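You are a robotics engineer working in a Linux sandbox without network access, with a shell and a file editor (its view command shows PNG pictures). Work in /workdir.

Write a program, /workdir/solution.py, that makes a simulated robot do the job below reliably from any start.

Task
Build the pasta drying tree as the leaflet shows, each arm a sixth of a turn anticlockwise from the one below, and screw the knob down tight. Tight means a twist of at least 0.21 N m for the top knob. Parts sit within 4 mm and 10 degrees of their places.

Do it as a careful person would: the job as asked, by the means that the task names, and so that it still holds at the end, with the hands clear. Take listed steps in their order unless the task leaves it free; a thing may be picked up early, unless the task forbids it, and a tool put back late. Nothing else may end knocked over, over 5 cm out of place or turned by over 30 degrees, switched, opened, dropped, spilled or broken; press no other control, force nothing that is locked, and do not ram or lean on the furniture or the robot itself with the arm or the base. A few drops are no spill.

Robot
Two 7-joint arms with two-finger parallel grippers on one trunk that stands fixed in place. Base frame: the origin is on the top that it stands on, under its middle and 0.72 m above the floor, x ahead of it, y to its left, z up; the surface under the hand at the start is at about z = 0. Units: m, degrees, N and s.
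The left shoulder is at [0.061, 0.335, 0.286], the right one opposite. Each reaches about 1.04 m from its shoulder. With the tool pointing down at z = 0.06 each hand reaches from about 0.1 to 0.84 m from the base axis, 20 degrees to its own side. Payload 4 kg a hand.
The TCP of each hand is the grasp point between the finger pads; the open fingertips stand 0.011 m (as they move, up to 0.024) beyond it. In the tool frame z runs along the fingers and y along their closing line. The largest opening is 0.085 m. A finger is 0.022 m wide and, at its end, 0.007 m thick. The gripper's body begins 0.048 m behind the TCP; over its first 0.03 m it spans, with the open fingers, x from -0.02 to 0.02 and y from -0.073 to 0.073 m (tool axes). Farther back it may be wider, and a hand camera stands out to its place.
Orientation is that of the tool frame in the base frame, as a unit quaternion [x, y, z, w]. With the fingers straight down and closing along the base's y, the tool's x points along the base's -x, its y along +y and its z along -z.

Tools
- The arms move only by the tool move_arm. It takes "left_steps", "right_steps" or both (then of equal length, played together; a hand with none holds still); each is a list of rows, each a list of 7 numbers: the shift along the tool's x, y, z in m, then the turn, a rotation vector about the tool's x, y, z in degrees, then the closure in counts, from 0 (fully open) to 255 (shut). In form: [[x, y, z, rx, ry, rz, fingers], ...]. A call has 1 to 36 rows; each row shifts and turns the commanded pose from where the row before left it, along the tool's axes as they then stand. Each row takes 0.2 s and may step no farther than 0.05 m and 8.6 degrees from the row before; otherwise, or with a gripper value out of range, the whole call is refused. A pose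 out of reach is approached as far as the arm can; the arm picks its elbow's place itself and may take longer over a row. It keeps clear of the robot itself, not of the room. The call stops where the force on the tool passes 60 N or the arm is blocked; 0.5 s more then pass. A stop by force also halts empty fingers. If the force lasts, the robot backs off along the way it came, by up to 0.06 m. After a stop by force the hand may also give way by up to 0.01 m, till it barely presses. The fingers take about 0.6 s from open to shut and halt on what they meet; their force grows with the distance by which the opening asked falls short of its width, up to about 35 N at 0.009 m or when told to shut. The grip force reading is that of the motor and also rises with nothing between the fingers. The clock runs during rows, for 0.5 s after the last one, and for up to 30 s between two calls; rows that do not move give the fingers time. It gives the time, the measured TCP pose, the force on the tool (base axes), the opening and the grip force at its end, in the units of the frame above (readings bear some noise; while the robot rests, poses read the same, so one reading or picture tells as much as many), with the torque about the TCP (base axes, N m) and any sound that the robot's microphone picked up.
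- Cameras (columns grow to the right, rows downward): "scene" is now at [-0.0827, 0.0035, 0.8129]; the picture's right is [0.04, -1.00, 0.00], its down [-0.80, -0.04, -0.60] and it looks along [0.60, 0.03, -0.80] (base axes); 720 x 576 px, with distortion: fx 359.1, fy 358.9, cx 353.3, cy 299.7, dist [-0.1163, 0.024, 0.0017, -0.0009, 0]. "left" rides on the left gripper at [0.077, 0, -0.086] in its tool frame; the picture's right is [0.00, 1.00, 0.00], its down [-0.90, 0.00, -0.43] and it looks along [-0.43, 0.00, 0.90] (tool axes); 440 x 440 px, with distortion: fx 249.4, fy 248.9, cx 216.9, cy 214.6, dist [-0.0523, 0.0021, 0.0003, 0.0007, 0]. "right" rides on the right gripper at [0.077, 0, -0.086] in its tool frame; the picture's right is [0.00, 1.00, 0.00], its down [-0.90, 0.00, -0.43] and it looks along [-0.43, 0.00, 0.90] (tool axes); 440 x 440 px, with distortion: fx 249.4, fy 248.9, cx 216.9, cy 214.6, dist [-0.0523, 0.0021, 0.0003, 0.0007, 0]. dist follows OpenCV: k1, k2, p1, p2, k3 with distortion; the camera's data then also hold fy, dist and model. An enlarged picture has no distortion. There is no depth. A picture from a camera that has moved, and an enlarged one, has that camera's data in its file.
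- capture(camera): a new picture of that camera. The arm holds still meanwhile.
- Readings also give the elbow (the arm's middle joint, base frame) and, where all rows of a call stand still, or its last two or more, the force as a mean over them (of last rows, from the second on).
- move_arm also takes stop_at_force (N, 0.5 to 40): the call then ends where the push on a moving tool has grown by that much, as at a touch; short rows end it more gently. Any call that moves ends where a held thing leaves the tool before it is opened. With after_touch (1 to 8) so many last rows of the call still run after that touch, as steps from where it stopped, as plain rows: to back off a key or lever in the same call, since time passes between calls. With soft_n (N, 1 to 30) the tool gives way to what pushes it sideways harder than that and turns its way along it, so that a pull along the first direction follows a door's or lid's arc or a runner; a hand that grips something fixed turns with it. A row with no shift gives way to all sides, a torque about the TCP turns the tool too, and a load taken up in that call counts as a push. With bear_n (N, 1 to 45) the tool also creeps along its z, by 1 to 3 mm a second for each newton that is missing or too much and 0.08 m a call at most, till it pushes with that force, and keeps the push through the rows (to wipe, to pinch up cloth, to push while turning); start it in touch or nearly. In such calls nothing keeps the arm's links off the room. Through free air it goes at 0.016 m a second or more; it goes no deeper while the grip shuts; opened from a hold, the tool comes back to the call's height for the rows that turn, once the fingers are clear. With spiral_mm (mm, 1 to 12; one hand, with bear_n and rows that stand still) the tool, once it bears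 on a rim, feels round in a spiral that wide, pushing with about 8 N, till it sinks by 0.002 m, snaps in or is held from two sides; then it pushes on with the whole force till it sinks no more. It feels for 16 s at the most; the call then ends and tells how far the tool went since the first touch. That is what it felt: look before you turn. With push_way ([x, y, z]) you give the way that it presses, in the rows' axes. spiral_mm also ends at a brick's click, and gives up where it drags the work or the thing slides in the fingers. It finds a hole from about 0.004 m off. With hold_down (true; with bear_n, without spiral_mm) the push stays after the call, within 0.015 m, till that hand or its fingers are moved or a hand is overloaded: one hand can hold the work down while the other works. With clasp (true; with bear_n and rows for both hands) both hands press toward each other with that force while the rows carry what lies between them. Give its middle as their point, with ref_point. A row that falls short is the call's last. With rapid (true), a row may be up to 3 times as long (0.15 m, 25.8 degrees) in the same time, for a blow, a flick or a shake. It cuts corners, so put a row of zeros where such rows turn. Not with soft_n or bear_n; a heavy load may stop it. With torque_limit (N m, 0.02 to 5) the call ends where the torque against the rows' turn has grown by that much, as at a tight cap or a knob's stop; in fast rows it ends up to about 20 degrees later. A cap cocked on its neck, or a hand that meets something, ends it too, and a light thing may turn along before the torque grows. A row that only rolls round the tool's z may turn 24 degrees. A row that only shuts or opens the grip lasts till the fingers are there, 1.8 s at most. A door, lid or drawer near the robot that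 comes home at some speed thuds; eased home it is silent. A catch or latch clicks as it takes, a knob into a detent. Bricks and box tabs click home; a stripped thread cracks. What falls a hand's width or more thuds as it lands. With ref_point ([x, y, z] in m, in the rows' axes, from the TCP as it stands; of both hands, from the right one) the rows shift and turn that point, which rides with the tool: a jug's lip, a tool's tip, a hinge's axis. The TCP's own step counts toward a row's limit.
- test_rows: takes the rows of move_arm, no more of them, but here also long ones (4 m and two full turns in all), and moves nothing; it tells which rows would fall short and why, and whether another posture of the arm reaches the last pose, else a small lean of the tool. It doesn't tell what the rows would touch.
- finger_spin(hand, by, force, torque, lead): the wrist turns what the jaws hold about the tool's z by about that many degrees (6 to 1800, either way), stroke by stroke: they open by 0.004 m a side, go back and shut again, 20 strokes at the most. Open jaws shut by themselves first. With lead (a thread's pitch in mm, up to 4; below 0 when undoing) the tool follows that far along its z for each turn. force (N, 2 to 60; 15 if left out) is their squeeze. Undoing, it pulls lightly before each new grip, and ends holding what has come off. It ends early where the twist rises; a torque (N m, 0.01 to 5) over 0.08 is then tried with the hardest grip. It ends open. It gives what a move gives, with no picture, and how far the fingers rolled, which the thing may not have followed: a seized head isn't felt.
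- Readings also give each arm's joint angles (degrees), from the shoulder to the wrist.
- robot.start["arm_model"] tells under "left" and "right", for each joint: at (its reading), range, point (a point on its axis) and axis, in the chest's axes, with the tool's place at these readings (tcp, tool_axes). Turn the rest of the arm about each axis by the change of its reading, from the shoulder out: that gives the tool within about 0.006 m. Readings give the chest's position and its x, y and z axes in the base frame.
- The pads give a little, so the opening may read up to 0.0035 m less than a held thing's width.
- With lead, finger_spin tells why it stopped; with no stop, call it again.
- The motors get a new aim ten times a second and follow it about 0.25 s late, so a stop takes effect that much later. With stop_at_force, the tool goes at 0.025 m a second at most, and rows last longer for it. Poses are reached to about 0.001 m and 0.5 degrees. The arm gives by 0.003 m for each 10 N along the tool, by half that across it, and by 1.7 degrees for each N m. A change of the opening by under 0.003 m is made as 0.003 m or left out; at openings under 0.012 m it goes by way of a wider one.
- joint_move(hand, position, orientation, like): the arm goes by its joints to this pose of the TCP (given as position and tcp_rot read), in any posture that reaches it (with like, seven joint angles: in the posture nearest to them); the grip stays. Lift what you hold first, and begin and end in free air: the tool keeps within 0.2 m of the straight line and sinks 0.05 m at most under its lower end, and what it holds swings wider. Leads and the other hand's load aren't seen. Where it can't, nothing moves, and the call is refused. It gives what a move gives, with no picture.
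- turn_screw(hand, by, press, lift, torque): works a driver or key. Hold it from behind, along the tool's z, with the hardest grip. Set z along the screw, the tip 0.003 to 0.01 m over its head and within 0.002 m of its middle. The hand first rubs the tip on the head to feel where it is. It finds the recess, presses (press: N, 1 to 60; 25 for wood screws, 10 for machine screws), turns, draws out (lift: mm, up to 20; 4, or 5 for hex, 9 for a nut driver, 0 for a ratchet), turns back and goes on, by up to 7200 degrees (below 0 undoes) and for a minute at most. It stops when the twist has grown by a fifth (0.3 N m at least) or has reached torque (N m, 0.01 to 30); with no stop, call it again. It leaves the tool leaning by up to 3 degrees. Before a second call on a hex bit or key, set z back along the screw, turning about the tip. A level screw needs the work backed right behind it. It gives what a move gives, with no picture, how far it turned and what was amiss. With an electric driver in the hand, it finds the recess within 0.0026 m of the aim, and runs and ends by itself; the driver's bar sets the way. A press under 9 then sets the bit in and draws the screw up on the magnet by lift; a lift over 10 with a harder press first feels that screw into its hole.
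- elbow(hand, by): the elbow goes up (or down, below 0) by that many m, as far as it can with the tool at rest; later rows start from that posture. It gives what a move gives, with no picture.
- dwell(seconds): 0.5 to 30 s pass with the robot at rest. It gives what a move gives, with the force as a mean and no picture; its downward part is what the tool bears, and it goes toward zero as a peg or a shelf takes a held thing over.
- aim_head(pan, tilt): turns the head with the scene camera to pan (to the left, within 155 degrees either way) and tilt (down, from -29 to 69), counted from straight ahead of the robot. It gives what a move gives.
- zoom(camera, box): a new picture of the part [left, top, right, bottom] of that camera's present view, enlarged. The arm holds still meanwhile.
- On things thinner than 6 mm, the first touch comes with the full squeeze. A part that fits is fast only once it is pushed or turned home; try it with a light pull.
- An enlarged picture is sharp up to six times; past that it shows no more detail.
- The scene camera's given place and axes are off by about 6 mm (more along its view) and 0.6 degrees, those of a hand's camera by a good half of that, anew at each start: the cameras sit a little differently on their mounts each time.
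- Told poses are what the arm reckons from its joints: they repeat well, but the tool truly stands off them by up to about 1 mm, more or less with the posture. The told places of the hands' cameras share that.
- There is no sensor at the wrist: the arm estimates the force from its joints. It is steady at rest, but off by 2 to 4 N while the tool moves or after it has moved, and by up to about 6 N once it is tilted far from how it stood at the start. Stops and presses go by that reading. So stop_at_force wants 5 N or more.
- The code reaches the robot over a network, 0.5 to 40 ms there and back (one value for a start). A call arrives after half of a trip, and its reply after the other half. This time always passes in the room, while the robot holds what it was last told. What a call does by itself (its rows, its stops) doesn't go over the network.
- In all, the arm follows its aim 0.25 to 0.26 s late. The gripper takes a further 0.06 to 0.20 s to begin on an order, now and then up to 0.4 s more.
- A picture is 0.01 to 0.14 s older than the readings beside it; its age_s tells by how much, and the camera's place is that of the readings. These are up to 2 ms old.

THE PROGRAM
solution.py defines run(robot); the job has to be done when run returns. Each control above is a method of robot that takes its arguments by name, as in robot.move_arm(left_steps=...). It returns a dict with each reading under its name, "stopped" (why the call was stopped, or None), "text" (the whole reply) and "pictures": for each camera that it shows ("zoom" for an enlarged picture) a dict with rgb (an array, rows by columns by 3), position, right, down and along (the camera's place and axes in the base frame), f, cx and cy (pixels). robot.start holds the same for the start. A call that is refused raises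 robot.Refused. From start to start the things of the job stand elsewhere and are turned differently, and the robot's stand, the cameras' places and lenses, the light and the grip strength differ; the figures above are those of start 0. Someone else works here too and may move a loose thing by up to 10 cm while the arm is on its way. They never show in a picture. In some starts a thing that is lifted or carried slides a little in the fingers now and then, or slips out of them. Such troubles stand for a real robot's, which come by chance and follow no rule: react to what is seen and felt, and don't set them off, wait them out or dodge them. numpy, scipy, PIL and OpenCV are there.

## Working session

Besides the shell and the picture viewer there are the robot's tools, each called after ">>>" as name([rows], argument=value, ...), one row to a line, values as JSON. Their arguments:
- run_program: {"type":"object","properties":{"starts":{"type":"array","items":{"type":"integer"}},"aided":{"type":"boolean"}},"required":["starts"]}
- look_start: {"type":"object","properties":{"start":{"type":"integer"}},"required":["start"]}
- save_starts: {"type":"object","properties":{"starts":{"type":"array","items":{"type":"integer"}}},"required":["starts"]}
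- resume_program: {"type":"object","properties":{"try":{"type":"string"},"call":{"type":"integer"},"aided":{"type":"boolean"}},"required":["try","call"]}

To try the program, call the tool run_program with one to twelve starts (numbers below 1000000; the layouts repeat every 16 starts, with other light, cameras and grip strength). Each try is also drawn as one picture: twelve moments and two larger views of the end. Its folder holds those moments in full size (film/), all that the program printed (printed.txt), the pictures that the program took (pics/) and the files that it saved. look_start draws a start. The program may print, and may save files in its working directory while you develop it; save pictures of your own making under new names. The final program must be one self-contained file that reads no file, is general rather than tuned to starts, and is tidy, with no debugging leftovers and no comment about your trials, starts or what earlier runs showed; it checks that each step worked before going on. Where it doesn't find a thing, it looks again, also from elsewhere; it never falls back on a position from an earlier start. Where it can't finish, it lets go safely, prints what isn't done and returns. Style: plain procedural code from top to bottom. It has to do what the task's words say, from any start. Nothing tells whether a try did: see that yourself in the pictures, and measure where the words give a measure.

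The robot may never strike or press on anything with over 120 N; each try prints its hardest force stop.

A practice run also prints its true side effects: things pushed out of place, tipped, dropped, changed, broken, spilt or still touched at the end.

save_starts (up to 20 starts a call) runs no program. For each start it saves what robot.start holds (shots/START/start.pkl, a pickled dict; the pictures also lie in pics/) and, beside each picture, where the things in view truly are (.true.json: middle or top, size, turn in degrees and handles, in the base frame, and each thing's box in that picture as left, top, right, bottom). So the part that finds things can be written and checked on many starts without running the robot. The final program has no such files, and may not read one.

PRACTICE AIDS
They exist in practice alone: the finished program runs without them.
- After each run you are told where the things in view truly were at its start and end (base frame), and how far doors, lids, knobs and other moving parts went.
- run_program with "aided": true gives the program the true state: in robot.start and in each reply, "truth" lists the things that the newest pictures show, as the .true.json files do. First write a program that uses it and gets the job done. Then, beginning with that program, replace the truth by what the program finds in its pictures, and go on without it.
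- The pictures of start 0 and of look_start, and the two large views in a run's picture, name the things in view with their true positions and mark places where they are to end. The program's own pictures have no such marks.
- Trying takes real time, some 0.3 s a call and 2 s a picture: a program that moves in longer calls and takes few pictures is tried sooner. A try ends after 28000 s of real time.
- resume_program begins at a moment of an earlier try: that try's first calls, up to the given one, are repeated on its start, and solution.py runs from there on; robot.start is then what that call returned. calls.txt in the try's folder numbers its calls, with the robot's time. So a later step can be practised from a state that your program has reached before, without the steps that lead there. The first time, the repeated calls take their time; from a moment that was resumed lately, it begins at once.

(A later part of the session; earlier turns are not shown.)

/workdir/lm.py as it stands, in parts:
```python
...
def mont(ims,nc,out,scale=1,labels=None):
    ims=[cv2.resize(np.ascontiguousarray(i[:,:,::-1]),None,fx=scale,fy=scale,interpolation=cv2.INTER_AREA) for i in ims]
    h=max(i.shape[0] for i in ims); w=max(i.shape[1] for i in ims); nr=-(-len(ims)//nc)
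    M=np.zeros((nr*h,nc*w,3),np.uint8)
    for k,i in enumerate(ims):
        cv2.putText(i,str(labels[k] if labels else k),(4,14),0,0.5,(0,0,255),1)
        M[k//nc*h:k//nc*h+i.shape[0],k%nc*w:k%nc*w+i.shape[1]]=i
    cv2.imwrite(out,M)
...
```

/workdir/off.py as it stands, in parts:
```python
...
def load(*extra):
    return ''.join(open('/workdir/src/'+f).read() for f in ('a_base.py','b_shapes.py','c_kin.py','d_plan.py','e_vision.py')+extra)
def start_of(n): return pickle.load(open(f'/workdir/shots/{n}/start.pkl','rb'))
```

```bash
cd /workdir && cat src/e_vision.py
```

```text
# ---------------------------------------------------------------- pictures

def sample(image, pixels, outside=0):
    return cv2.remap(image, pixels.astype(np.float32), None, cv2.INTER_LINEAR, borderValue=(outside,) * 3)


def make_view(picture, hand=None):
    """A picture with its gradients, its camera's corrected pose and the hands that may hide things."""
    smooth = cv2.GaussianBlur(picture["rgb"].astype(np.float32), (0, 0), 1.1)
    axes = np.array([picture["right"], picture["down"], picture["along"]]).T
    told = pose(Rotation.from_matrix(axes).as_matrix(), picture["position"])
    return dict(rgb=picture["rgb"], smooth=smooth, hand=hand, told=told,
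                pose=told @ arms[hand]["mount"] if hand else told,
                f=picture["f"], centre=np.array([picture["cx"], picture["cy"]]),
                gradient=[cv2.Sobel(smooth, cv2.CV_32F, *d, scale=1 / 8) for d in ((1, 0), (0, 1))],
                hands=[(tool(h), opening(h)) for h in HANDS])


def project(view, points):
    c = carry(inv(view["pose"]), points)
    return c[..., :2] / np.maximum(c[..., 2:], 1e-3) * view["f"] + view["centre"]


def zoom(camera, box):
    picture = note(now["robot"].zoom(camera=camera, box=[int(v) for v in box]))["pictures"]["zoom"]
    return make_view(picture, camera if camera in HANDS else None)


def close_up(hand, point, radius):
    """An enlarged picture from a hand's camera of all within radius of a point."""
    lens = now["robot"].start["pictures"][hand]
    size = lens["rgb"].shape[0]
    c = carry(inv(tool(hand) @ CAMERA @ arms[hand]["mount"]), point[None])[0]
    slope = c[:2] / max(c[2], 0.02)
    middle = slope * (1 + lens["dist"][0] * min(slope @ slope, 2)) * lens["f"] + [lens["cx"], lens["cy"]]
    half = np.clip(lens["f"] * radius / max(c[2], 0.02), size / 12, size / 2 - 1)
    middle = np.clip(middle, half, size - half)
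    return zoom(hand, [*(middle - half), *(middle + half)])


def unhidden(view, points):
    """Which points are inside the picture and not behind a hand."""
    pixels = project(view, points)
    seen = ((pixels > 3) & (pixels < np.array(view["rgb"].shape[1::-1]) - 4)).all(1)
    for T, gap in view["hands"]:
        middle, half, radius = (v[:10] for v in hand_boxes(gap))
        eye = carry(inv(T), view["pose"][None, :3, 3])[0]
        ray = (carry(inv(T), points) - eye)[:, None] + 1e-9
        size = half + radius[:, None] + 0.0007
        one, two = (middle - size - eye) / ray, (middle + size - eye) / ray
        enter, leave = np.minimum(one, two).max(2), np.maximum(one, two).min(2)
        seen &= ~((enter < leave) & (enter < 1) & (enter > 0.1)).any(1)
    return seen


# ---------------------------------------------------------------- fitting shapes to edges

def outline(view, shape, T, most=500):
    """Points and directions, in the part's frame, of the edges that a view shows of a shape at T."""
    eye = (inv(T) @ view["pose"])[:3, 3]
    points, ways, one, two = np.concatenate([s["edges"] for s in shape], 1)
    sight = eye - points
    front, also = np.einsum("ij,ij->i", sight, one) > 0, np.einsum("ij,ij->i", sight, two) > 0
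    keep = np.flatnonzero((front != also) | (front & (np.einsum("ij,ij->i", one, two) < 0.92)))
    keep = keep[unhidden(view, carry(T, points[keep]))]
    keep = keep[np.linspace(0, len(keep) - 1, min(len(keep), most)).astype(int)]
    rays = points[keep, None] + unit(sight[keep])[:, None] * np.linspace(0.018, 0.22, 20)[:, None] ** 2
    keep = keep[~inside(shape, rays).any(1)]
    return points[keep], ways[keep]


def edge_normals(view, T, points, ways):
    pixels = project(view, carry(T, points))
    return pixels, unit(project(view, carry(T, points + 1e-4 * ways)) - pixels)[:, ::-1] * [1, -1]


def nearest_edges(view, pixels, normals, reach):
    """How far across each model edge the likeliest edge of the picture lies, and how clear it is."""
    steps = np.arange(-np.ceil(2 * reach) - 2, np.ceil(2 * reach) + 3)
    gx, gy = (sample(g, pixels[:, None] + steps[:, None] * normals[:, None]) for g in view["gradient"])
    nx, ny = normals.T[:, :, None, None]
    across = norm(gx * nx + gy * ny, axis=2)
    clean = np.maximum(across - norm(gx * ny - gy * nx, axis=2), 0)[:, 1:-1]
    before, here, after = across[:, :-2], across[:, 1:-1], across[:, 2:]
    strength = np.where((here > before) & (here >= after), clean ** 2 / (clean ** 2 + 2.0 ** 2), 0)
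    offset = steps[1:-1] + 0.5 * (before - after) / np.minimum(before - 2 * here + after, -1e-6)
    best = (strength * np.exp(-0.5 * (steps[1:-1] / reach) ** 2)).argmax(1)
    rows = np.arange(len(pixels))
    return offset[rows, best] * (strength[rows, best] > 0), strength[rows, best]


def fit(views, shape, T, give, prior=None, reach=4.0):
    """Refines a pose until the shape's edges lie on the pictures' edges; gives it with a score up to 1.

    give: how far the pose may stray from prior, across and along its axis (m), in tilt and spin (degrees).
    """
    prior = T if prior is None else prior
    across, along, tilt, spin = give
    stiffness = 1 / np.array([across, across, along, *np.radians([tilt, tilt, spin])]) ** 2
    score = 0.0
    for width in [*np.geomspace(reach, 1.2, 6), 1.2, 1.2]:
        off = inv(prior) @ T
        H = np.diag(stiffness)
        g = -stiffness * np.concatenate([off[:3, 3], Rotation.from_matrix(off[:3, :3]).as_rotvec()])
        hits = []
        for view in views:
            points, ways = outline(view, shape, T)
            if len(points) < 12:
                continue
            pixels, normals = edge_normals(view, T, points, ways)
            offset, strength = nearest_edges(view, pixels, normals, width)
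            M = inv(view["pose"]) @ T
            c = carry(M, points)
            slope = np.column_stack([normals, -(normals * c[:, :2]).sum(1) / c[:, 2]]) * view["f"] / c[:, 2:]
            slope = slope @ M[:3, :3]
            J = np.hstack([slope, np.cross(points, slope)])
            weight = strength / (1 + (2 * offset / width) ** 2) / width ** 2
            H += J.T @ (J * weight[:, None])
            g += J.T @ (weight * offset)
            hits.append(strength * np.exp(-0.5 * offset ** 2))
        if not hits:
            return T, 0.0
        T = T @ nudge(np.linalg.solve(H, g))
        score = np.concatenate(hits).mean()
    return T, score


def edge_maps(view, scale):
    """How clear an edge of each of eight directions is at each pixel of the picture made smaller."""
    key = ("edges", scale)
    if key not in view:
        small = cv2.resize(view["rgb"].astype(np.float32), None, fx=1 / scale, fy=1 / scale, interpolation=cv2.INTER_AREA)
        small = cv2.GaussianBlur(small, (0, 0), 0.8)
        gx, gy = (cv2.Sobel(small, cv2.CV_32F, *d, scale=1 / 8) for d in ((1, 0), (0, 1)))
        across = np.array([norm(gx * np.cos(a) + gy * np.sin(a), axis=2) for a in np.arange(8) * np.pi / 8])
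        clean = np.maximum(across - 1.5 * np.roll(across, 4, 0), 0)
        view[key] = np.array([cv2.GaussianBlur(c / (c + 4), (0, 0), 0.7) for c in clean], np.float32)
    return view[key]


def search(views, shape, guesses, radius, give, tries=4):
    """Slides each guessed pose across the first view by up to radius, then fits the best few."""
    view = views[0]
    depth = carry(inv(view["pose"]), guesses[:1, :3, 3])[0, 2]
    scale = int(np.clip(round(0.0005 * view["f"] / max(depth, 0.02)), 1, 4))
    maps = edge_maps(view, scale)
    span = int(min(radius * view["f"] / max(depth, 0.02) / scale, 120)) + 1
    maps = np.pad(maps, ((0, 0), (span, span), (span, span)))
    ranked = []
    for T in guesses:
        points, ways = outline(view, shape, T, 220)
        if len(points) < 12:
            continue
        pixels, normals = edge_normals(view, T, points, ways)
        bins = np.round(np.arctan2(normals[:, 1], normals[:, 0]) * 8 / np.pi).astype(int) % 8
        votes = np.zeros((2 * span + 1, 2 * span + 1), np.float32)
        for b, (u, v) in zip(bins, ((pixels + 0.5) / scale).astype(int)):
            votes += maps[b, v:v + 2 * span + 1, u:u + 2 * span + 1]
        v, u = np.unravel_index(votes.argmax(), votes.shape)
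        distance = carry(inv(view["pose"]) @ T, points)[:, 2].mean()
        slide = view["pose"][:3, :2] @ [u - span, v - span] * scale * distance / view["f"]
        ranked.append((votes.max() / (len(points) + 10), pose(place=slide) @ T))
    ranked.sort(key=lambda r: -r[0])
    fits = [fit(views, shape, T, give, reach=1.5 + scale) for _, T in ranked[:tries]]
    return max(fits, key=lambda f: f[1], default=(guesses[0], 0.0))
```

```bash
cd /workdir && cat src/g_job.py
```

```text
# ---------------------------------------------------------------- gripping

ROD = turn(Y, 90)
FLIP = turn(X, 180)
ALL_ROUND = np.arange(0, 360, 15)
SIDEWAYS = (-105, -90, -75, 75, 90, 105)
HEX_ROUND = np.arange(0, 360, 30)
PEG_IN_VIEW = (-78, -66, -88, -55)
# A grip: its width; the sections that it may close on; its azimuths (None for any) and tilts from the
# section's axis; where the section's middle lies on the pads, across them and back from their tips.
# A part's first grip is the one to fit it with: the camera sees part and seat together and the hand
# stays clear of the tree. The others serve to pick it up and pass it to the other hand.
GRIPS = {
    "column": [(0.030, shift(z=[0.058, 0.05, 0.066]), None, PEG_IN_VIEW, 0, 0.008),
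               (0.030, shift(z=[0.1, 0.015]), None, SIDEWAYS, 0, 0.008)],
    "spindle": [(0.013, shift(z=[0.062, 0.05, 0.075]), HEX_ROUND, PEG_IN_VIEW, 0, 0.008),
                (0.013, shift(z=[0.11, 0.09, 0.14]), HEX_ROUND, SIDEWAYS, 0, 0.006)],
    "arm": [(0.028, [np.eye(4), FLIP], (0, 180, 10, -10, 170, 190, 20, -20, 160, 200), (52,), -0.0066, 0.0036),
            (0.010, ROD @ shift(z=[0.1, 0.085, 0.125, 0.06]), None, SIDEWAYS, 0, 0.0048),
            (0.028, shift(z=[0.004]), (0, 180, 20, -20, 160, 200), (0,), 0, 0.0022)],
    "ring": [(0.025, [np.eye(4), FLIP], None, (52,), -0.0066, 0.0036),
             (0.025, [np.eye(4)], None, (0, 180, 20, -20, 160, -160, 90, -90, 60, -60, 120, -120), 0, 0.005),
             (0.025, shift(z=[0.004]), None, (0,), 0, 0.0022)],
    "knob": [(0.032, shift(z=[0.017, 0.029]), None, (0,), 0, 0.007),
             (0.032, shift(z=[0.03]), None, (90, -90, 65, -65, 115, -115), 0, 0.007),
             (0.025, shift(z=[0.006]), None, (180, 160, -160, 90, -90, 115, -115), 0, 0.007)],
}
SLACKS = (0.016, 0.009)    # how much wider than a part the fingers come up to it
BACK = shift(z=-0.08)      # from here the camera looks at a part before the hand moves in
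FREE = (0.006, 0.006, 15, 25)


def paths_of(*poses):
    return np.stack(np.broadcast_arrays(*poses), -3).reshape(-1, len(poses), 4, 4)


def grips(grip, part):
    """The tool poses of a grip in the part's frame, each with a cost that grows down the grip's lists."""
    width, sections, azimuths, tilts, across, back = grip
    poses, costs = [], []
    for k, section in enumerate(sections):
        up = (part @ section)[2]
        turns = np.degrees(np.arctan2(up[1], up[0])) + ALL_ROUND if azimuths is None else np.array(azimuths)
        azimuth, rank = grid(turns, np.arange(len(tilts)))
        poses.append(section @ pointing(azimuth, np.array(tilts)[rank]) @ shift(-across, 0, back - fingertip(width)))
        costs.append(0.2 * k + 0.15 * rank)
    return np.concatenate(poses), np.concatenate(costs)


def regrip(grip, part, wanted):
    """The grip's tool pose, for the part where it is now, that is most like the pose wanted."""
    kind_of_turn = grip[2]
    poses = grips((*grip[:2], np.arange(0, 360, 1) if kind_of_turn is None else kind_of_turn, *grip[3:]), part)[0]
    tools = part @ poses
    unlike = norm((tools - wanted)[:, :3, :3], axis=(1, 2)) + 10 * norm((tools - wanted)[:, :3, 3], axis=1)
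    return tools[unlike.argmin()]


def next_seat():
    """The pose in which the next part ends, but for its turn about the axis."""
    return world["built"][0]["pose"] @ shift(z=STEPS[len(world["built"]) - 1][1])


def spindle_tip():
    return world["built"][0]["pose"][2, 3] + 0.290


def right_way_up(kind, held):
    """Rings and arms are alike on both faces; the face toward the hand is taken as their top."""
    return held @ FLIP if kind in ("ring", "arm") and held[2, 2] > 0 else held


def fitting_path(kind, held, goal):
    """The tool's poses for fitting a part: looking at the seat, over it, half way, seated, drawn back."""
    seated = goal @ inv(held)
    if kind in ("column", "spindle"):
        rise, aside = 0.03, shift(z=0.008)
    else:
        rise = spindle_tip() - goal[..., 2, 3] + (0.004 if kind == "knob" else 0.011)
        ahead = unit(seated[..., :3, 0] * [1, 1, 0])
        side = goal[..., :3, 1] if kind == "arm" else np.cross(Z, ahead)
        side = side * np.where((side * ahead).sum(-1, keepdims=True) < 0, -1, 1)
        aside = pose(place=0.008 * Z - 0.035 * ahead - (0 if kind == "knob" else 0.024) * side)
    over = shift(z=rise) @ seated
    return paths_of(aside @ over, over, shift(z=rise / 2) @ seated, seated, seated @ shift(z=-0.035 if kind == "knob" else -0.07))


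def plan_fitting(hand, kind, held, things, start=None):
    """The cheapest way for a hand to fit a part held like this: cost, goal and joint angles."""
    held = right_way_up(kind, held)
    spins = ALL_ROUND if kind in ("ring", "knob") else np.arange(0, 360, 60)
    lower_arms = [p for p in world["built"] if p["kind"] == "arm"]
    if kind == "arm" and lower_arms:
        spins = np.array([heading(lower_arms[-1]["pose"]) + 60 - heading(next_seat())])
    goals = next_seat() @ turn(Z, spins)
    q, cost = options(hand, fitting_path(kind, held, goals), WIDTH[kind] + SLACKS[1], things, 0.001, start=start)
    return cost.min(), goals[cost.argmin()], q[cost.argmin()]


def fits_from(kind, held):
    """Whether a part sits in the fingers nearly enough as the fitting grip has it."""
    T = inv(right_way_up(kind, held))
    tilt = np.degrees(np.arctan2(T[2, 0], -T[2, 2]))
    if abs(T[2, 1]) > 0.2:
        return False
    if kind in ("column", "spindle"):
        return -95 < tilt < -45 and 0.035 < T[2, 3] < 0.1
    if kind == "knob":
        return abs(tilt) < 6 and norm(held[:2, 3]) < 0.005
    return 46 < tilt < 75 and norm(held[:3, 3] - [-0.005, 0, 0.02]) < 0.009


def onward_costs(hand, kind, poses, things):
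    """For tool poses in a part's frame, the cost of fitting the part with that grip."""
    known, costs = {}, []
    for T in poses:
        held = right_way_up(kind, inv(T))
        key = tuple(np.round(inv(held)[2] if kind in ("ring", "knob") else held.ravel(), 3))
        if key not in known:
            known[key] = plan_fitting(hand, kind, held, things)[0]
        costs.append(known[key])
    return np.array(costs)


def plan_pick(part, grip, slack):
    """The cheapest way to pick a part up with a grip: cost, hand, tool pose and joint angles."""
    kind, things = part["kind"], obstacles(part)
    poses, extra = grips(grip, part["pose"])
    tools = part["pose"] @ poses
    usable = (tools[:, 2, 2] < -0.5) & (abs(tools[:, 2, 1]) < 0.27)
    usable[usable] = hand_room(tools[usable], grip[0], things[:0]) > 0
    poses, tools, extra = poses[usable], tools[usable], extra[usable] + 25 * tools[usable, 2, 1] ** 2
    best = (np.inf,)
    for hand in HANDS if usable.any() else ():
        q, cost = options(hand, paths_of(tools @ BACK, tools, shift(z=0.09) @ tools), grip[0] + slack, things,
                          0.0005, start=joints(hand))
        cost += extra
        some = np.argsort(cost)[:min(np.isfinite(cost).sum(), 8)]
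        if grip is GRIPS[kind][0]:
            cost[some] += onward_costs(hand, kind, poses[some], things)
        elif (hand == "left") != (kind == "ring"):
            cost[some] += 3
        for i in some:
            if cost[i] < best[0]:
                best = (cost[i], hand, tools[i], q[i])
    return best


def close_on(hand, kind, part, grip, target):
    """Moves the open hand in on a part and shuts it."""
    settle(hand, target @ shift(z=-0.025))
    glide(hand, target, stop_at_force=10)
    if apart(tool(hand), target)[0] > 0.004:
        glide(hand, target @ BACK)
        raise Setback(f"the fingers ran into something at the {kind}")
    set_fingers(hand, SHUT)
    if not max(grip[0] - 0.009, 0.005) < opening(hand) < grip[0] + 0.004:
        set_fingers(hand, grip[0] + SLACKS[0])
        glide(hand, target @ BACK)
        raise Setback(f"the fingers did not close on the {kind}")
    arms[hand]["load"] = dict(kind=kind, held=inv(tool(hand)) @ part)


def check_load(hand, view=None):
    """Measures how the part sits in the fingers; raises Setback if it has gone."""
    load = arms[hand]["load"]
    kind, expected = load["kind"], tool(hand) @ load["held"]
    if opening(hand) < 0.004:
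        arms[hand]["load"] = None
        raise Setback(f"the {kind} has slipped out of the fingers")
    pads = tool(hand) @ shift(z=0.018)
    view = view or close_up(hand, (pads[:3, 3] + expected[:3, 3]) / 2, 0.05)
    spins = (0, -12, 12, 25) if kind in ("column", "spindle") else (0,)
    found, score = search([view], SHAPES[kind], expected @ turn(Z, spins), 0.004, FREE)
    if score < 0.55:
        swung = pads @ turn(Y, np.arange(-40, 41, 8)) @ inv(pads) @ expected
        found, score = max((found, score), search([view], SHAPES[kind], swung, 0.02, FREE), key=lambda f: f[1])
    if score > 0.35:
        load["held"] = inv(tool(hand)) @ found
    return score


def pick(kind):
    """Picks up a part of this kind, if it can with the grip that fits it; tells by which hand."""
    parts = sorted((p for p in world["loose"] if p["kind"] == kind),
                   key=lambda p: (p.get("misses", 0), norm(p["pose"][:2, 3] - next_seat()[:2, 3])))
    choices = [(part, grip, slack) for part in parts for grip in GRIPS[kind] for slack in SLACKS]
    plans = ((choice, plan_pick(*choice)) for choice in choices)
    choice, plan = next(((c, p) for c, p in plans if p[0] < 25), (None, None))
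    if not plan:
        raise Setback(f"no {kind} is within reach")
    (part, grip, slack), (_, hand, target, q) = choice, plan
    part["misses"] = part.get("misses", 0) + 1
    set_fingers(hand, grip[0] + slack)
    travel(hand, target @ BACK, q)
    before = part["pose"]
    look_again(hand, part)
    target = regrip(grip, part["pose"], pose(place=(part["pose"] - before)[:3, 3]) @ target)
    close_on(hand, kind, part["pose"], grip, target)
    world["loose"] = [p for p in world["loose"] if p is not part]
    settle(hand, shift(z=0.09) @ tool(hand))
    if grip is GRIPS[kind][0]:
        check_load(hand)
    return hand


def plan_meeting(giver, grip):
    """Where the other hand can take the giver's part: cost, both tool poses and both sets of joint angles."""
    taker, load = OTHER[giver], arms[giver]["load"]
    kind, holding = load["kind"], inv(load["held"])
    poses, extra = grips(grip, tool(giver) @ load["held"])
    shell = hand_balls(opening(giver) + SLACKS[1], 0.004)
    room = hand_room(shift(z=1) @ poses, grip[0] + SLACKS[1], balls(carry(shift(z=1) @ holding, shell[:, :3]), shell[:, 3]))
    poses, extra = poses[room > 0.003], (extra + 100 * np.maximum(0.02 - room, 0))[room > 0.003]
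    if grip is GRIPS[kind][0]:
        extra += onward_costs(taker, kind, poses, obstacles())
    poses, extra = poses[np.isfinite(extra)], extra[np.isfinite(extra)]
    if not len(poses):
        return (np.inf,)
    random = np.random.default_rng(0)
    count = 3000
    which = random.integers(len(poses), size=count)
    places = world["middle"] * [1, 1, 0] + random.uniform([-0.1, -0.4, 0.14], [0.15, 0.4, 0.4], (count, 3))
    parts = pose(Rotation.random(count, random_state=0).as_matrix(), places)
    gives, takes = parts @ holding, parts @ poses[which]
    paths = {giver: paths_of(gives, gives @ BACK), taker: paths_of(takes @ BACK, takes)}
    cost = extra[which] + 4 * places[:, 2] + 1.5 * (gives[:, 2, 2] + takes[:, 2, 2])
    some = np.flatnonzero((gives[:, 2, 2] < 0.3) & (takes[:, 2, 2] < 0.3))
    for hand in HANDS:
        q, awkward = postures(hand, paths[hand][some])
        cost[some] += (awkward + abs(q[:, :, 0] - joints(hand)).max(-1) / 70).min(1)
        some = some[np.isfinite(cost[some])]
    things = obstacles()
    for i in some[np.argsort(cost[some])][:80]:
        give, clear = options(giver, paths[giver][[i]], opening(giver), things, 0.04, load_of(giver), joints(giver))
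        if np.isfinite(clear[0]):
            links = balls(link_points(forward(giver, give[0, 0])[1]), LINK_RADII)
            take, clear = options(taker, paths[taker][[i]], grip[0], np.vstack([things, links]), 0.04, None, joints(taker))
            if np.isfinite(clear[0]):
                return cost[i], gives[i], takes[i], give[0], take[0]
    return (np.inf,)


def hand_over(giver):
    """Passes a part to the other hand, if it can into the grip that fits it; tells that hand."""
    taker, kind = OTHER[giver], arms[giver]["load"]["kind"]
    for grip in GRIPS[kind]:
        plan = plan_meeting(giver, grip)
        if np.isfinite(plan[0]):
            break
    else:
        raise Setback(f"the hands can't meet to pass the {kind}")
    _, gives, takes, giver_joints, taker_joints = plan
    wanted = inv(gives) @ takes
    travel(giver, gives, giver_joints)
    set_fingers(taker, grip[0] + SLACKS[0])
    travel(taker, tool(giver) @ wanted @ BACK, taker_joints)
    part = dict(kind=kind, pose=tool(giver) @ arms[giver]["load"]["held"])
    look_again(taker, part)
    close_on(taker, kind, part["pose"], grip, regrip(grip, part["pose"], tool(giver) @ wanted))
    let_go(giver)
    check_load(taker)
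    return taker


def let_go(hand, slack=SLACKS[0]):
    set_fingers(hand, opening(hand) + slack)
    arms[hand]["load"] = None
    glide(hand, tool(hand) @ shift(z=-0.07), step=0.02)


# ---------------------------------------------------------------- fitting

def sight_seat(hand, kind, goal):
    """Sees the held part and its seat in one picture; gives the goal as corrected by it."""
    below, held = world["built"][-1], tool(hand) @ arms[hand]["load"]["held"]
    if kind in ("column", "spindle"):
        view = close_up(hand, held[:3, 3] - 0.012 * Z, 0.042)
        seen, score = search([view], SHAPES[below["kind"]], below["pose"][None], 0.005, (0.003, 0.0015, 0.7, 4))
        mouth = carry(seen, np.array([[0, 0, 0.115 * (kind == "spindle")]]))[0]
    else:
        spindle = world["built"][2]["pose"]
        view = close_up(hand, (held[:3, 3] + carry(spindle, 0.165 * Z[None])[0]) / 2, 0.045)
        seen, score = search([view], SHAPES["tip"], spindle[None], 0.012, (0.004, 0.0007, 0.5, 3))
        mouth = carry(seen, 0.17 * Z[None])[0]
    if min(score, check_load(hand, view)) < 0.35:
        raise Setback(f"the {kind} and its seat can't be made out")
    return upright([*mouth[:2], goal[2, 3]], heading(goal) + wrap(heading(seen) - heading(goal), 60) / 2)


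def lower(hand, goal, heights):
    """Lowers the held part to each height over its goal in turn; tells how high it came to rest."""
    held = arms[hand]["load"]["held"]
    for height in heights:
        if glide(hand, shift(z=height) @ goal @ inv(held), step=0.005, stop_at_force=9):
            break
    return (tool(hand) @ held)[2, 3] - goal[2, 3]


def fit_part(hand, goal, q):
    load = arms[hand]["load"]
    kind = load["kind"]
    load["held"] = right_way_up(kind, load["held"])
    travel(hand, fitting_path(kind, load["held"], goal)[0, 0], q)
    aim = sight_seat(hand, kind, goal)
    path = fitting_path(kind, load["held"], aim)[0]
    settle(hand, path[1])
    rise = path[1, 2, 3] - path[3, 2, 3]
    rest = lower(hand, aim, [max(rise - 0.03, 0), -0.002])
    say(hand, 'rest %.1f' % (rest * 1000))
    return aim, rest
```

```bash
cd /workdir && cat src/e4.py src/dev.py build.sh off.py fake.py lv.py lm.py; cat tmp/t2.py
```

```text
def look_again(hand, part):
    v=close_up(hand,part['pose'][:3,3]+(0.04*part['pose'][:3,0] if part['kind']=='arm' and not arms[OTHER[hand]]['load'] else 0),0.07 if part['kind']=='arm' and not arms[OTHER[hand]]['load'] else 0.035)
    T,s=search([v],SHAPES[part['kind']],part['pose'][None],0.006,FREE); print('look',part['kind'],show(inv(part['pose'])@T),round(s,2)); part['pose']=T
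_check_load=check_load
def check_load(hand,view=None):
    b=arms[hand]['load']['held']; s=_check_load(hand,view); print('held',hand,show(inv(b)@arms[hand]['load']['held']),round(s,2),opening(hand)); return s
def setup(robot):
    now['robot']=robot; note(robot.start); learn_arms(robot.start)
    robot.start['pictures']=pickle.load(open('/workdir/shots/0/start.pkl','rb'))['pictures']
    world.update(mats=[upright((.501,.405,0),0),upright((.536,-.191,0),-3)],middle=np.array([.5,.1,0]),loose=[],built=[])
    lf=[chain(*carry(upright((.207,.01,0),13),np.array([[x,-.2,z],[x,.2,z]])),0.025,0.03) for x,z in zip(np.linspace(.09,-.06,9),np.linspace(.01,.25,9))]
    world['fixed']=np.vstack(lf+[chain((0.06,y,0),(0.06,y,0.3),0.06,0.05) for y in (-.33,.33)]+[chain((0,0,0),(-.08,0,.85),0.06,0.05)]+[balls([(x,y,.018) for y in ys for x in xs],.007) for xs,ys in (((.52,.463),(.292,.327)),((.55,.437),(.369,.389)))])
    arms['left']['mount']=nudge(np.array([.0042,.0023,-.0043,*np.radians([-.06,-.06,-.04])]))
    arms['right']['mount']=nudge(np.array([-.0008,.0014,.0026,*np.radians([.1,.03,-.03])]))
    foot=upright((.5937,.147,.0533),99.85)
    world['built']=[dict(kind='foot',pose=foot),dict(kind='column',pose=foot),dict(kind='spindle',pose=foot@shift(z=.115))]
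    for x,y,z,a in ((.599,-.334,.007,1),(.515,-.255,.015,-3),(.551,-.214,.015,177),(.52,-.169,.015,-3),(.556,-.128,.015,177),(.525,-.083,.015,-3)):
        world['loose'].append(dict(kind='arm',pose=upright((x,y,z),a)@shift(x=-.073)))
    for x,y in ((.564,.53),(.621,.424),(.374,.413),(.544,.467)): world['loose'].append(dict(kind='ring',pose=shift(x,y,.015)))
    world['loose'].append(dict(kind='ring',pose=shift(.623,.541,.012)@turn(X,-30)))
    world['loose'].append(dict(kind='knob',pose=shift(.627,.487,.008)))
    for h in HANDS: arms[h]['asked']=opening(h)
def one():
    kind=STEPS[len(world['built'])-1][0]; t=time.process_time()
    hand=pick(kind); say(hand,'picked')
    for _ in range(3):
        held=arms[hand]['load']['held']
        cost,goal,q=plan_fitting(hand,kind,held,obstacles(),joints(hand)) if fits_from(kind,held) else (np.inf,0,0)
        if np.isfinite(cost): break
        hand=hand_over(hand); say(hand,'took')
    aim,rest=fit_part(hand,goal,q); print('aim',show(inv(goal)@aim))
    if kind!='knob':
        let_go(hand,SLACKS[1])
        v=close_up(hand,goal[:3,3],0.04); T,s=search([v],SHAPES[kind],goal[None],0.004,FREE); print('placed',show(inv(goal)@T),round(s,2),'cpu',round(time.process_time()-t,1),'calls',now['calls'])
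        world['built'].append(dict(kind=kind,pose=goal))
def run(robot):
  try:
    setup(Proxy(robot,71))
    for i in range(12): one()
    h=[h for h in HANDS if arms[h]['load']][0]
    for i in range(4):
        note(now['robot'].finger_spin(hand=h,by=1080,force=15,torque=0.25,lead=1)); say(h,'spin')
        close_up(h,next_seat()[:3,3],0.04)
        if now['readings']['stopped']: break
  finally: save()
# ======== development aids
import pickle, time, copy, os
np.set_printoptions(precision=4, suppress=True, linewidth=200, legacy='1.25')
LOG = []; STATES = {}; CALLS = []
class Proxy:
    def __init__(s, robot, first=0):
        s.robot = robot; s.start = robot.start; s.Refused = robot.Refused; now['calls'] = first
    def __getattr__(s, name):
        def call(**k):
            STATES[now['calls']] = pickle.dumps((world, arms, s.start if not STATES else None))
            try: r = getattr(s.robot, name)(**k)
            except s.Refused as e:
                print('   refused', name, e); CALLS.append((None, name, k, str(e))); raise
            now['calls'] += 1
            if r.get('truth'): now['truth'] = r['truth']
            CALLS.append((now['calls'], name, k, {a: b for a, b in r.items() if a != 'pictures'}))
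            if r.get('sound') or 'sound' in r['text'].lower(): print('   SOUND', now['calls'], [l for l in r['text'].split('\n') if 'sound' in l.lower()])
            return r
        return call
def resume(robot):
    """Restores the state of an earlier try if this run was resumed from one."""
    if robot.start['time'] < 0.2 or not os.path.exists('/workdir/resume.txt'): return None
    run, call = open('/workdir/resume.txt').read().split()
    S = pickle.load(open(f'/workdir/runs/{run}/states.pkl', 'rb'))
    w, a, _ = pickle.loads(S[int(call)]); world.update(w); arms.update(a)
    p = Proxy(robot, int(call)); p.start = pickle.loads(S[min(S)])[2]
    now['robot'] = p; note(robot.start)
    if 'readings' not in now: now['readings'] = p.move_arm(left_steps=[[0] * 6 + [counts(arms['left']['asked'])]])
    return p
_zoom = zoom
def zoom(camera, box):
    v = _zoom(camera, box); v['id'] = len(LOG)
    LOG.append({k: v[k] for k in ('rgb', 'hand', 'told', 'pose', 'f', 'centre', 'hands')}); LOG[-1].update(fits=[], time=now['readings']['time'], truth=now.get('truth'), call=now.get('calls'))
    return v
def kind_of(shape):
    return next((k for k, s in SHAPES.items() if s is shape), None)
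_search = search
def search(views, shape, guesses, radius, give, tries=4):
    T, s = _search(views, shape, guesses, radius, give, tries)
    for v in views:
        if 'id' in v: LOG[v['id']]['fits'].append(dict(kind=kind_of(shape), T=T, score=s, guesses=guesses, radius=radius, give=give, views=[w.get('id') for w in views]))
    return T, s
def say(hand, tag=''):
    r = now['readings']
    extra = [l for l in r['text'].split('\n') if l and not l.startswith(('left_', 'right_', 'chest', 'head', 'time', 'left joints', 'right joints'))]
    print(f"  [{now.get('calls')}] {r['time']}", tag, hand, r[hand + '_position'], 'F', r[hand + '_force'], 'M', r[hand + '_torque'], 'gap', r[hand + '_finger_gap'], r['stopped'] or '', extra or '')
def show(T):
    return '%s lean %.1f head %.1f' % ((T[:3, 3] * 1000).round(1), lean(T), heading(T))
def save():
    pickle.dump(LOG, open('log.pkl', 'wb')); pickle.dump(STATES, open('states.pkl', 'wb')); pickle.dump(CALLS, open('calls.pkl', 'wb'))
#!/bin/bash
cd /workdir; cat src/a_base.py src/b_shapes.py src/c_kin.py src/d_plan.py src/e_vision.py "$@" > solution.py
# offline helpers
import pickle,json,glob,sys,types
def load(*extra):
    return ''.join(open('/workdir/src/'+f).read() for f in ('a_base.py','b_shapes.py','c_kin.py','d_plan.py','e_vision.py')+extra)
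def start_of(n): return pickle.load(open(f'/workdir/shots/{n}/start.pkl','rb'))
# kinematic stand-in for the robot, for planning checks
class Fake:
    class Refused(Exception): pass
    def __init__(s,start):
        s.start=start; s.r={k:v for k,v in start.items() if k not in('pictures',)}; s.r['text']=''; s.r['stopped']=None; s.n=0; s.warn=[]
    def put(s,h,q,T):
        s.r=dict(s.r); s.r[h+'_joint angles']=list(q); s.r[h+'_position']=T[:3,3].round(4).tolist(); s.r[h+'_tcp_rot']=Rotation.from_matrix(T[:3,:3]).as_quat().tolist()
    def joint_move(s,hand,position,orientation,like):
        s.r['time']+=round(abs(np.array(like)-joints(hand)).max()/20+.6,1)
        s.put(hand,like,pose(Rotation.from_quat(orientation).as_matrix(),position)); return s.r
    def move_arm(s,left_steps=None,right_steps=None,**how):
        h,rows=('left',left_steps) if left_steps else ('right',right_steps)
        T=tool(h); q=joints(h)
        for r in rows: T=T@nudge(np.array([*r[:3],*np.radians(r[3:6])]))
        q=exact(h,q,T)
        if spare(h,q)<3: print('   !!! limit',h,q.round())
        s.put(h,q,T); s.r['time']+=round(.5+.2*len(rows),1)
        g=(1-rows[-1][6]/255)*.085
        s.r[h+'_finger_gap']=max(g,s.width) if g<.001 else g
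        return s.r
# view logged pictures with fits: lv.py run cols scale ids...
import sys,pickle
src=''.join(open('src/'+f).read() for f in ('a_base.py','b_shapes.py','c_kin.py','d_plan.py','e_vision.py')); exec(src)
from lm import mont
def restore(l):
    v=dict(l); sm=cv2.GaussianBlur(l['rgb'].astype(np.float32),(0,0),1.1); v['smooth']=sm
    v['gradient']=[cv2.Sobel(sm,cv2.CV_32F,*d,scale=1/8) for d in ((1,0),(0,1))]; return v
def draw(v,kind,T,im,col=(255,0,0)):
    p,t=outline(v,SHAPES[kind],T,350)
    for u in project(v,carry(T,p)): cv2.circle(im,tuple(np.round(u*16).astype(int)),11,col,-1,cv2.LINE_AA,4)
if __name__=='__main__':
    L=pickle.load(open(sys.argv[1]+'/log.pkl','rb'))
    ids=[]
    for a in sys.argv[4:]:
        ids+=list(range(int(a.split(':')[0]),min(len(L),int(a.split(':')[1])))) if ':' in a else [int(a)%len(L)]
    ids=ids or range(len(L)); ims=[];lab=[]
    for i in ids:
        im=L[i]['rgb'].copy(); t=str(i)
        for k,f in enumerate(L[i]['fits']):
            if f['kind'] and (len(L[i]['fits'])<4 or f['score']>0.4): draw(L[i],f['kind'],f['T'],im,[(255,0,0),(0,255,0),(255,0,255)][k%3]); t+=' %s %.2f'%(f['kind'][:3],f['score'])
        ims.append(im); lab.append(t)
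    mont(ims,int(sys.argv[2]),'tmp/a.png',float(sys.argv[3]),lab)
import sys,pickle,cv2,numpy as np
def mont(ims,nc,out,scale=1,labels=None):
    ims=[cv2.resize(np.ascontiguousarray(i[:,:,::-1]),None,fx=scale,fy=scale,interpolation=cv2.INTER_AREA) for i in ims]
    h=max(i.shape[0] for i in ims); w=max(i.shape[1] for i in ims); nr=-(-len(ims)//nc)
    M=np.zeros((nr*h,nc*w,3),np.uint8)
    for k,i in enumerate(ims):
        cv2.putText(i,str(labels[k] if labels else k),(4,14),0,0.5,(0,0,255),1)
        M[k//nc*h:k//nc*h+i.shape[0],k%nc*w:k%nc*w+i.shape[1]]=i
    cv2.imwrite(out,M)
if __name__=='__main__':
    L=pickle.load(open(sys.argv[1]+'/log.pkl','rb')); tags=sys.argv[4:]
    idx=[i for i,l in enumerate(L) if not tags or l['tag'] in tags or str(i) in tags]
    mont([L[i]['rgb'] for i in idx],int(sys.argv[2]),'tmp/a.png',float(sys.argv[3]),[f"{i} {L[i]['tag']}" for i in idx])
import sys; sys.path.insert(0,'/workdir')
from off import *
exec(load('g_job.py','dev.py','e4.py')); exec(open('/workdir/fake.py').read())
robot=Fake(start_of(0)); setup(robot)
look_again=lambda h,p:None; check_load=lambda h,v=None:1; sight_seat=lambda h,k,g:g; close_up=lambda *a:None; search=lambda v,s,g,*a:(g[0],1)
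_c=close_on
def close_on(hand,kind,part,grip,target): robot.width=grip[0]; _c(hand,kind,part,grip,target); print('  grip',hand,kind,show(part),'tool z',target[:3,2].round(2),joints(hand).round())
for i in range(12): one()
```

```bash
cd /workdir && ls shots shots/0 shots/0/pics runs tmp | head -120; cat shots/0/pics/000_scene.true.json | python3 -c "
import json,sys
d=json.load(sys.stdin); print(d.keys())
for t in d['things']: print(t)"; python3 -c "
import pickle
s=pickle.load(open('shots/0/start.pkl','rb')); print(s.keys())
for k,p in s['pictures'].items(): print(k,{a:(b if a!='rgb' else b.shape) for a,b in p.items()})"
```

```text
runs:
002_start0
003_start0
004_start0
005_start0
006_start0
007_start0
008_start0
009_start0
010_start0
011_start0
012_start0
013_start0
014_start0

shots:
0
1
10
11
12
13
14
15
2
3
4
5
6
7
8
9

shots/0:
pics
start.pkl

shots/0/pics:
000_left.json
000_left.png
000_left.true.json
000_right.json
000_right.png
000_right.true.json
000_scene.json
000_scene.png
000_scene.true.json

tmp:
a.png
b.png
sc0.png
sc1.png
sc2.png
sc3.png
t1.py
t2.py
t3.py
dict_keys(['time_s', 'things'])
{'name': 'pasta tree foot', 'centre': [0.594, 0.147, 0.027], 'size': [0.16, 0.16, 0.053], 'yaw': 100.0, 'tilt': 0, 'foot_top_z': [0.0, 0.053], 'box': [288, 253, 343, 300]}
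{'name': 'wooden column', 'centre': [0.504, 0.311, 0.023], 'size': [0.03, 0.03, 0.141], 'yaw': 90.0, 'tilt': 90, 'foot_top_z': [0.007, 0.039], 'box': [243, 274, 263, 320]}
{'name': 'hex spindle', 'centre': [0.5, 0.38, 0.022], 'size': [0.026, 0.026, 0.201], 'yaw': 90.0, 'tilt': 90, 'foot_top_z': [0.009, 0.035], 'box': [219, 268, 241, 328]}
{'name': 'drying arm', 'centre': [0.599, -0.334, 0.007], 'size': [0.174, 0.028, 0.014], 'yaw': 1.0, 'tilt': 0, 'foot_top_z': [0.0, 0.014], 'box': [474, 257, 491, 306]}
{'name': 'spacer ring', 'centre': [0.623, 0.541, 0.012], 'size': [0.025, 0.025, 0.014], 'yaw': -74.0, 'tilt': 30, 'foot_top_z': [-0.002, 0.026], 'box': [185, 260, 194, 269]}
{'name': 'drying arm', 'centre': [0.515, -0.255, 0.015], 'size': [0.174, 0.028, 0.014], 'yaw': -3.0, 'tilt': 0, 'foot_top_z': [0.008, 0.022], 'box': [454, 275, 467, 329]}
{'name': 'spacer ring', 'centre': [0.564, 0.53, 0.015], 'size': [0.025, 0.025, 0.014], 'yaw': 104.0, 'tilt': 0, 'foot_top_z': [0.008, 0.022], 'box': [181, 274, 191, 284]}
{'name': 'drying arm', 'centre': [0.551, -0.214, 0.015], 'size': [0.174, 0.028, 0.014], 'yaw': 177.0, 'tilt': 0, 'foot_top_z': [0.008, 0.022], 'box': [436, 266, 447, 316]}
{'name': 'spacer ring', 'centre': [0.621, 0.424, 0.015], 'size': [0.025, 0.025, 0.014], 'yaw': 35.0, 'tilt': 0, 'foot_top_z': [0.008, 0.022], 'box': [221, 260, 230, 270]}
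{'name': 'drying arm', 'centre': [0.52, -0.169, 0.015], 'size': [0.174, 0.028, 0.014], 'yaw': -3.0, 'tilt': 0, 'foot_top_z': [0.008, 0.022], 'box': [423, 273, 433, 326]}
{'name': 'spacer ring', 'centre': [0.374, 0.413, 0.015], 'size': [0.025, 0.025, 0.014], 'yaw': 180.0, 'tilt': 0, 'foot_top_z': [0.008, 0.022], 'box': [200, 331, 212, 342]}
{'name': 'drying arm', 'centre': [0.556, -0.128, 0.015], 'size': [0.174, 0.028, 0.014], 'yaw': 177.0, 'tilt': 0, 'foot_top_z': [0.008, 0.022], 'box': [407, 269, 414, 314]}
{'name': 'spacer ring', 'centre': [0.544, 0.467, 0.015], 'size': [0.025, 0.025, 0.014], 'yaw': -136.0, 'tilt': 0, 'foot_top_z': [0.008, 0.022], 'box': [199, 280, 210, 289]}
{'name': 'drying arm', 'centre': [0.525, -0.083, 0.015], 'size': [0.174, 0.028, 0.014], 'yaw': -3.0, 'tilt': 0, 'foot_top_z': [0.008, 0.022], 'box': [390, 271, 401, 324]}
{'name': 'top knob', 'centre': [0.627, 0.487, 0.027], 'size': [0.032, 0.032, 0.038], 'yaw': 71.0, 'tilt': 0, 'foot_top_z': [0.008, 0.046], 'box': [198, 253, 212, 268]}
{'name': 'pasta tree leaflet', 'centre': [0.207, 0.01, 0.133], 'size': [0.42, 0.193, 0.265], 'yaw': 103.0, 'tilt': 0, 'foot_top_z': [0.0, 0.265], 'box': [234, 356, 488, 467]}
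dict_keys(['stopped', 'text', 'time', 'left_position', 'left_tcp_rot', 'left_force', 'left_torque', 'left_finger_gap', 'left_grip_force', 'left_joint angles', 'left_elbow', 'right_position', 'right_tcp_rot', 'right_force', 'right_torque', 'right_finger_gap', 'right_grip_force', 'right_joint angles', 'right_elbow', 'chest position', 'chest axes', 'head pan, tilt', 'pictures', 'arm_model'])
scene {'position': array([-0.0827,  0.0035,  0.8129]), 'right': array([ 0.0441, -0.999 ,  0.    ]), 'down': array([-0.801 , -0.0353, -0.5976]), 'along': array([ 0.597 ,  0.0263, -0.8018]), 'f': 359.1, 'cx': 353.3, 'cy': 299.7, 'fy': 358.9, 'dist': array([-0.1163,  0.024 ,  0.0017, -0.0009,  0.    ]), 'model': 'radial', 'age_s': 0.023, 'rgb': (576, 720, 3)}
right {'position': array([ 0.2965, -0.0333,  0.3592]), 'right': array([ 1.8e-03,  1.0e+00, -3.0e-04]), 'down': array([ 0.9026, -0.0015,  0.4303]), 'along': array([ 0.4303, -0.0011, -0.9026]), 'f': 249.4, 'cx': 216.9, 'cy': 214.6, 'fy': 248.9, 'dist': array([-0.0523,  0.0021,  0.0003,  0.0007,  0.    ]), 'model': 'radial', 'age_s': 0.027, 'rgb': (440, 440, 3)}
left {'position': array([0.4093, 0.4332, 0.4418]), 'right': array([9.0e-04, 1.0e+00, 1.1e-03]), 'down': array([ 0.9023, -0.0014,  0.431 ]), 'along': array([ 4.310e-01,  6.000e-04, -9.023e-01]), 'f': 249.4, 'cx': 216.9, 'cy': 214.6, 'fy': 248.9, 'dist': array([-0.0523,  0.0021,  0.0003,  0.0007,  0.    ]), 'model': 'radial', 'age_s': 0.031, 'rgb': (440, 440, 3)}
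```

```bash
cd /workdir && cat > tmp/m.py <<'E'
import sys; sys.path.insert(0,'/workdir')
from off import *; from lm import mont
ims=[];lab=[]
for n in range(16):
    s=start_of(n); ims.append(s['pictures']['scene']['rgb'].copy()); lab.append(n)
mont(ims[:8],4,'tmp/a.png',0.68,lab[:8]); mont(ims[8:],4,'tmp/b.png',0.68,lab[8:])
E
python3 tmp/m.py
```

```text
(no output)
```

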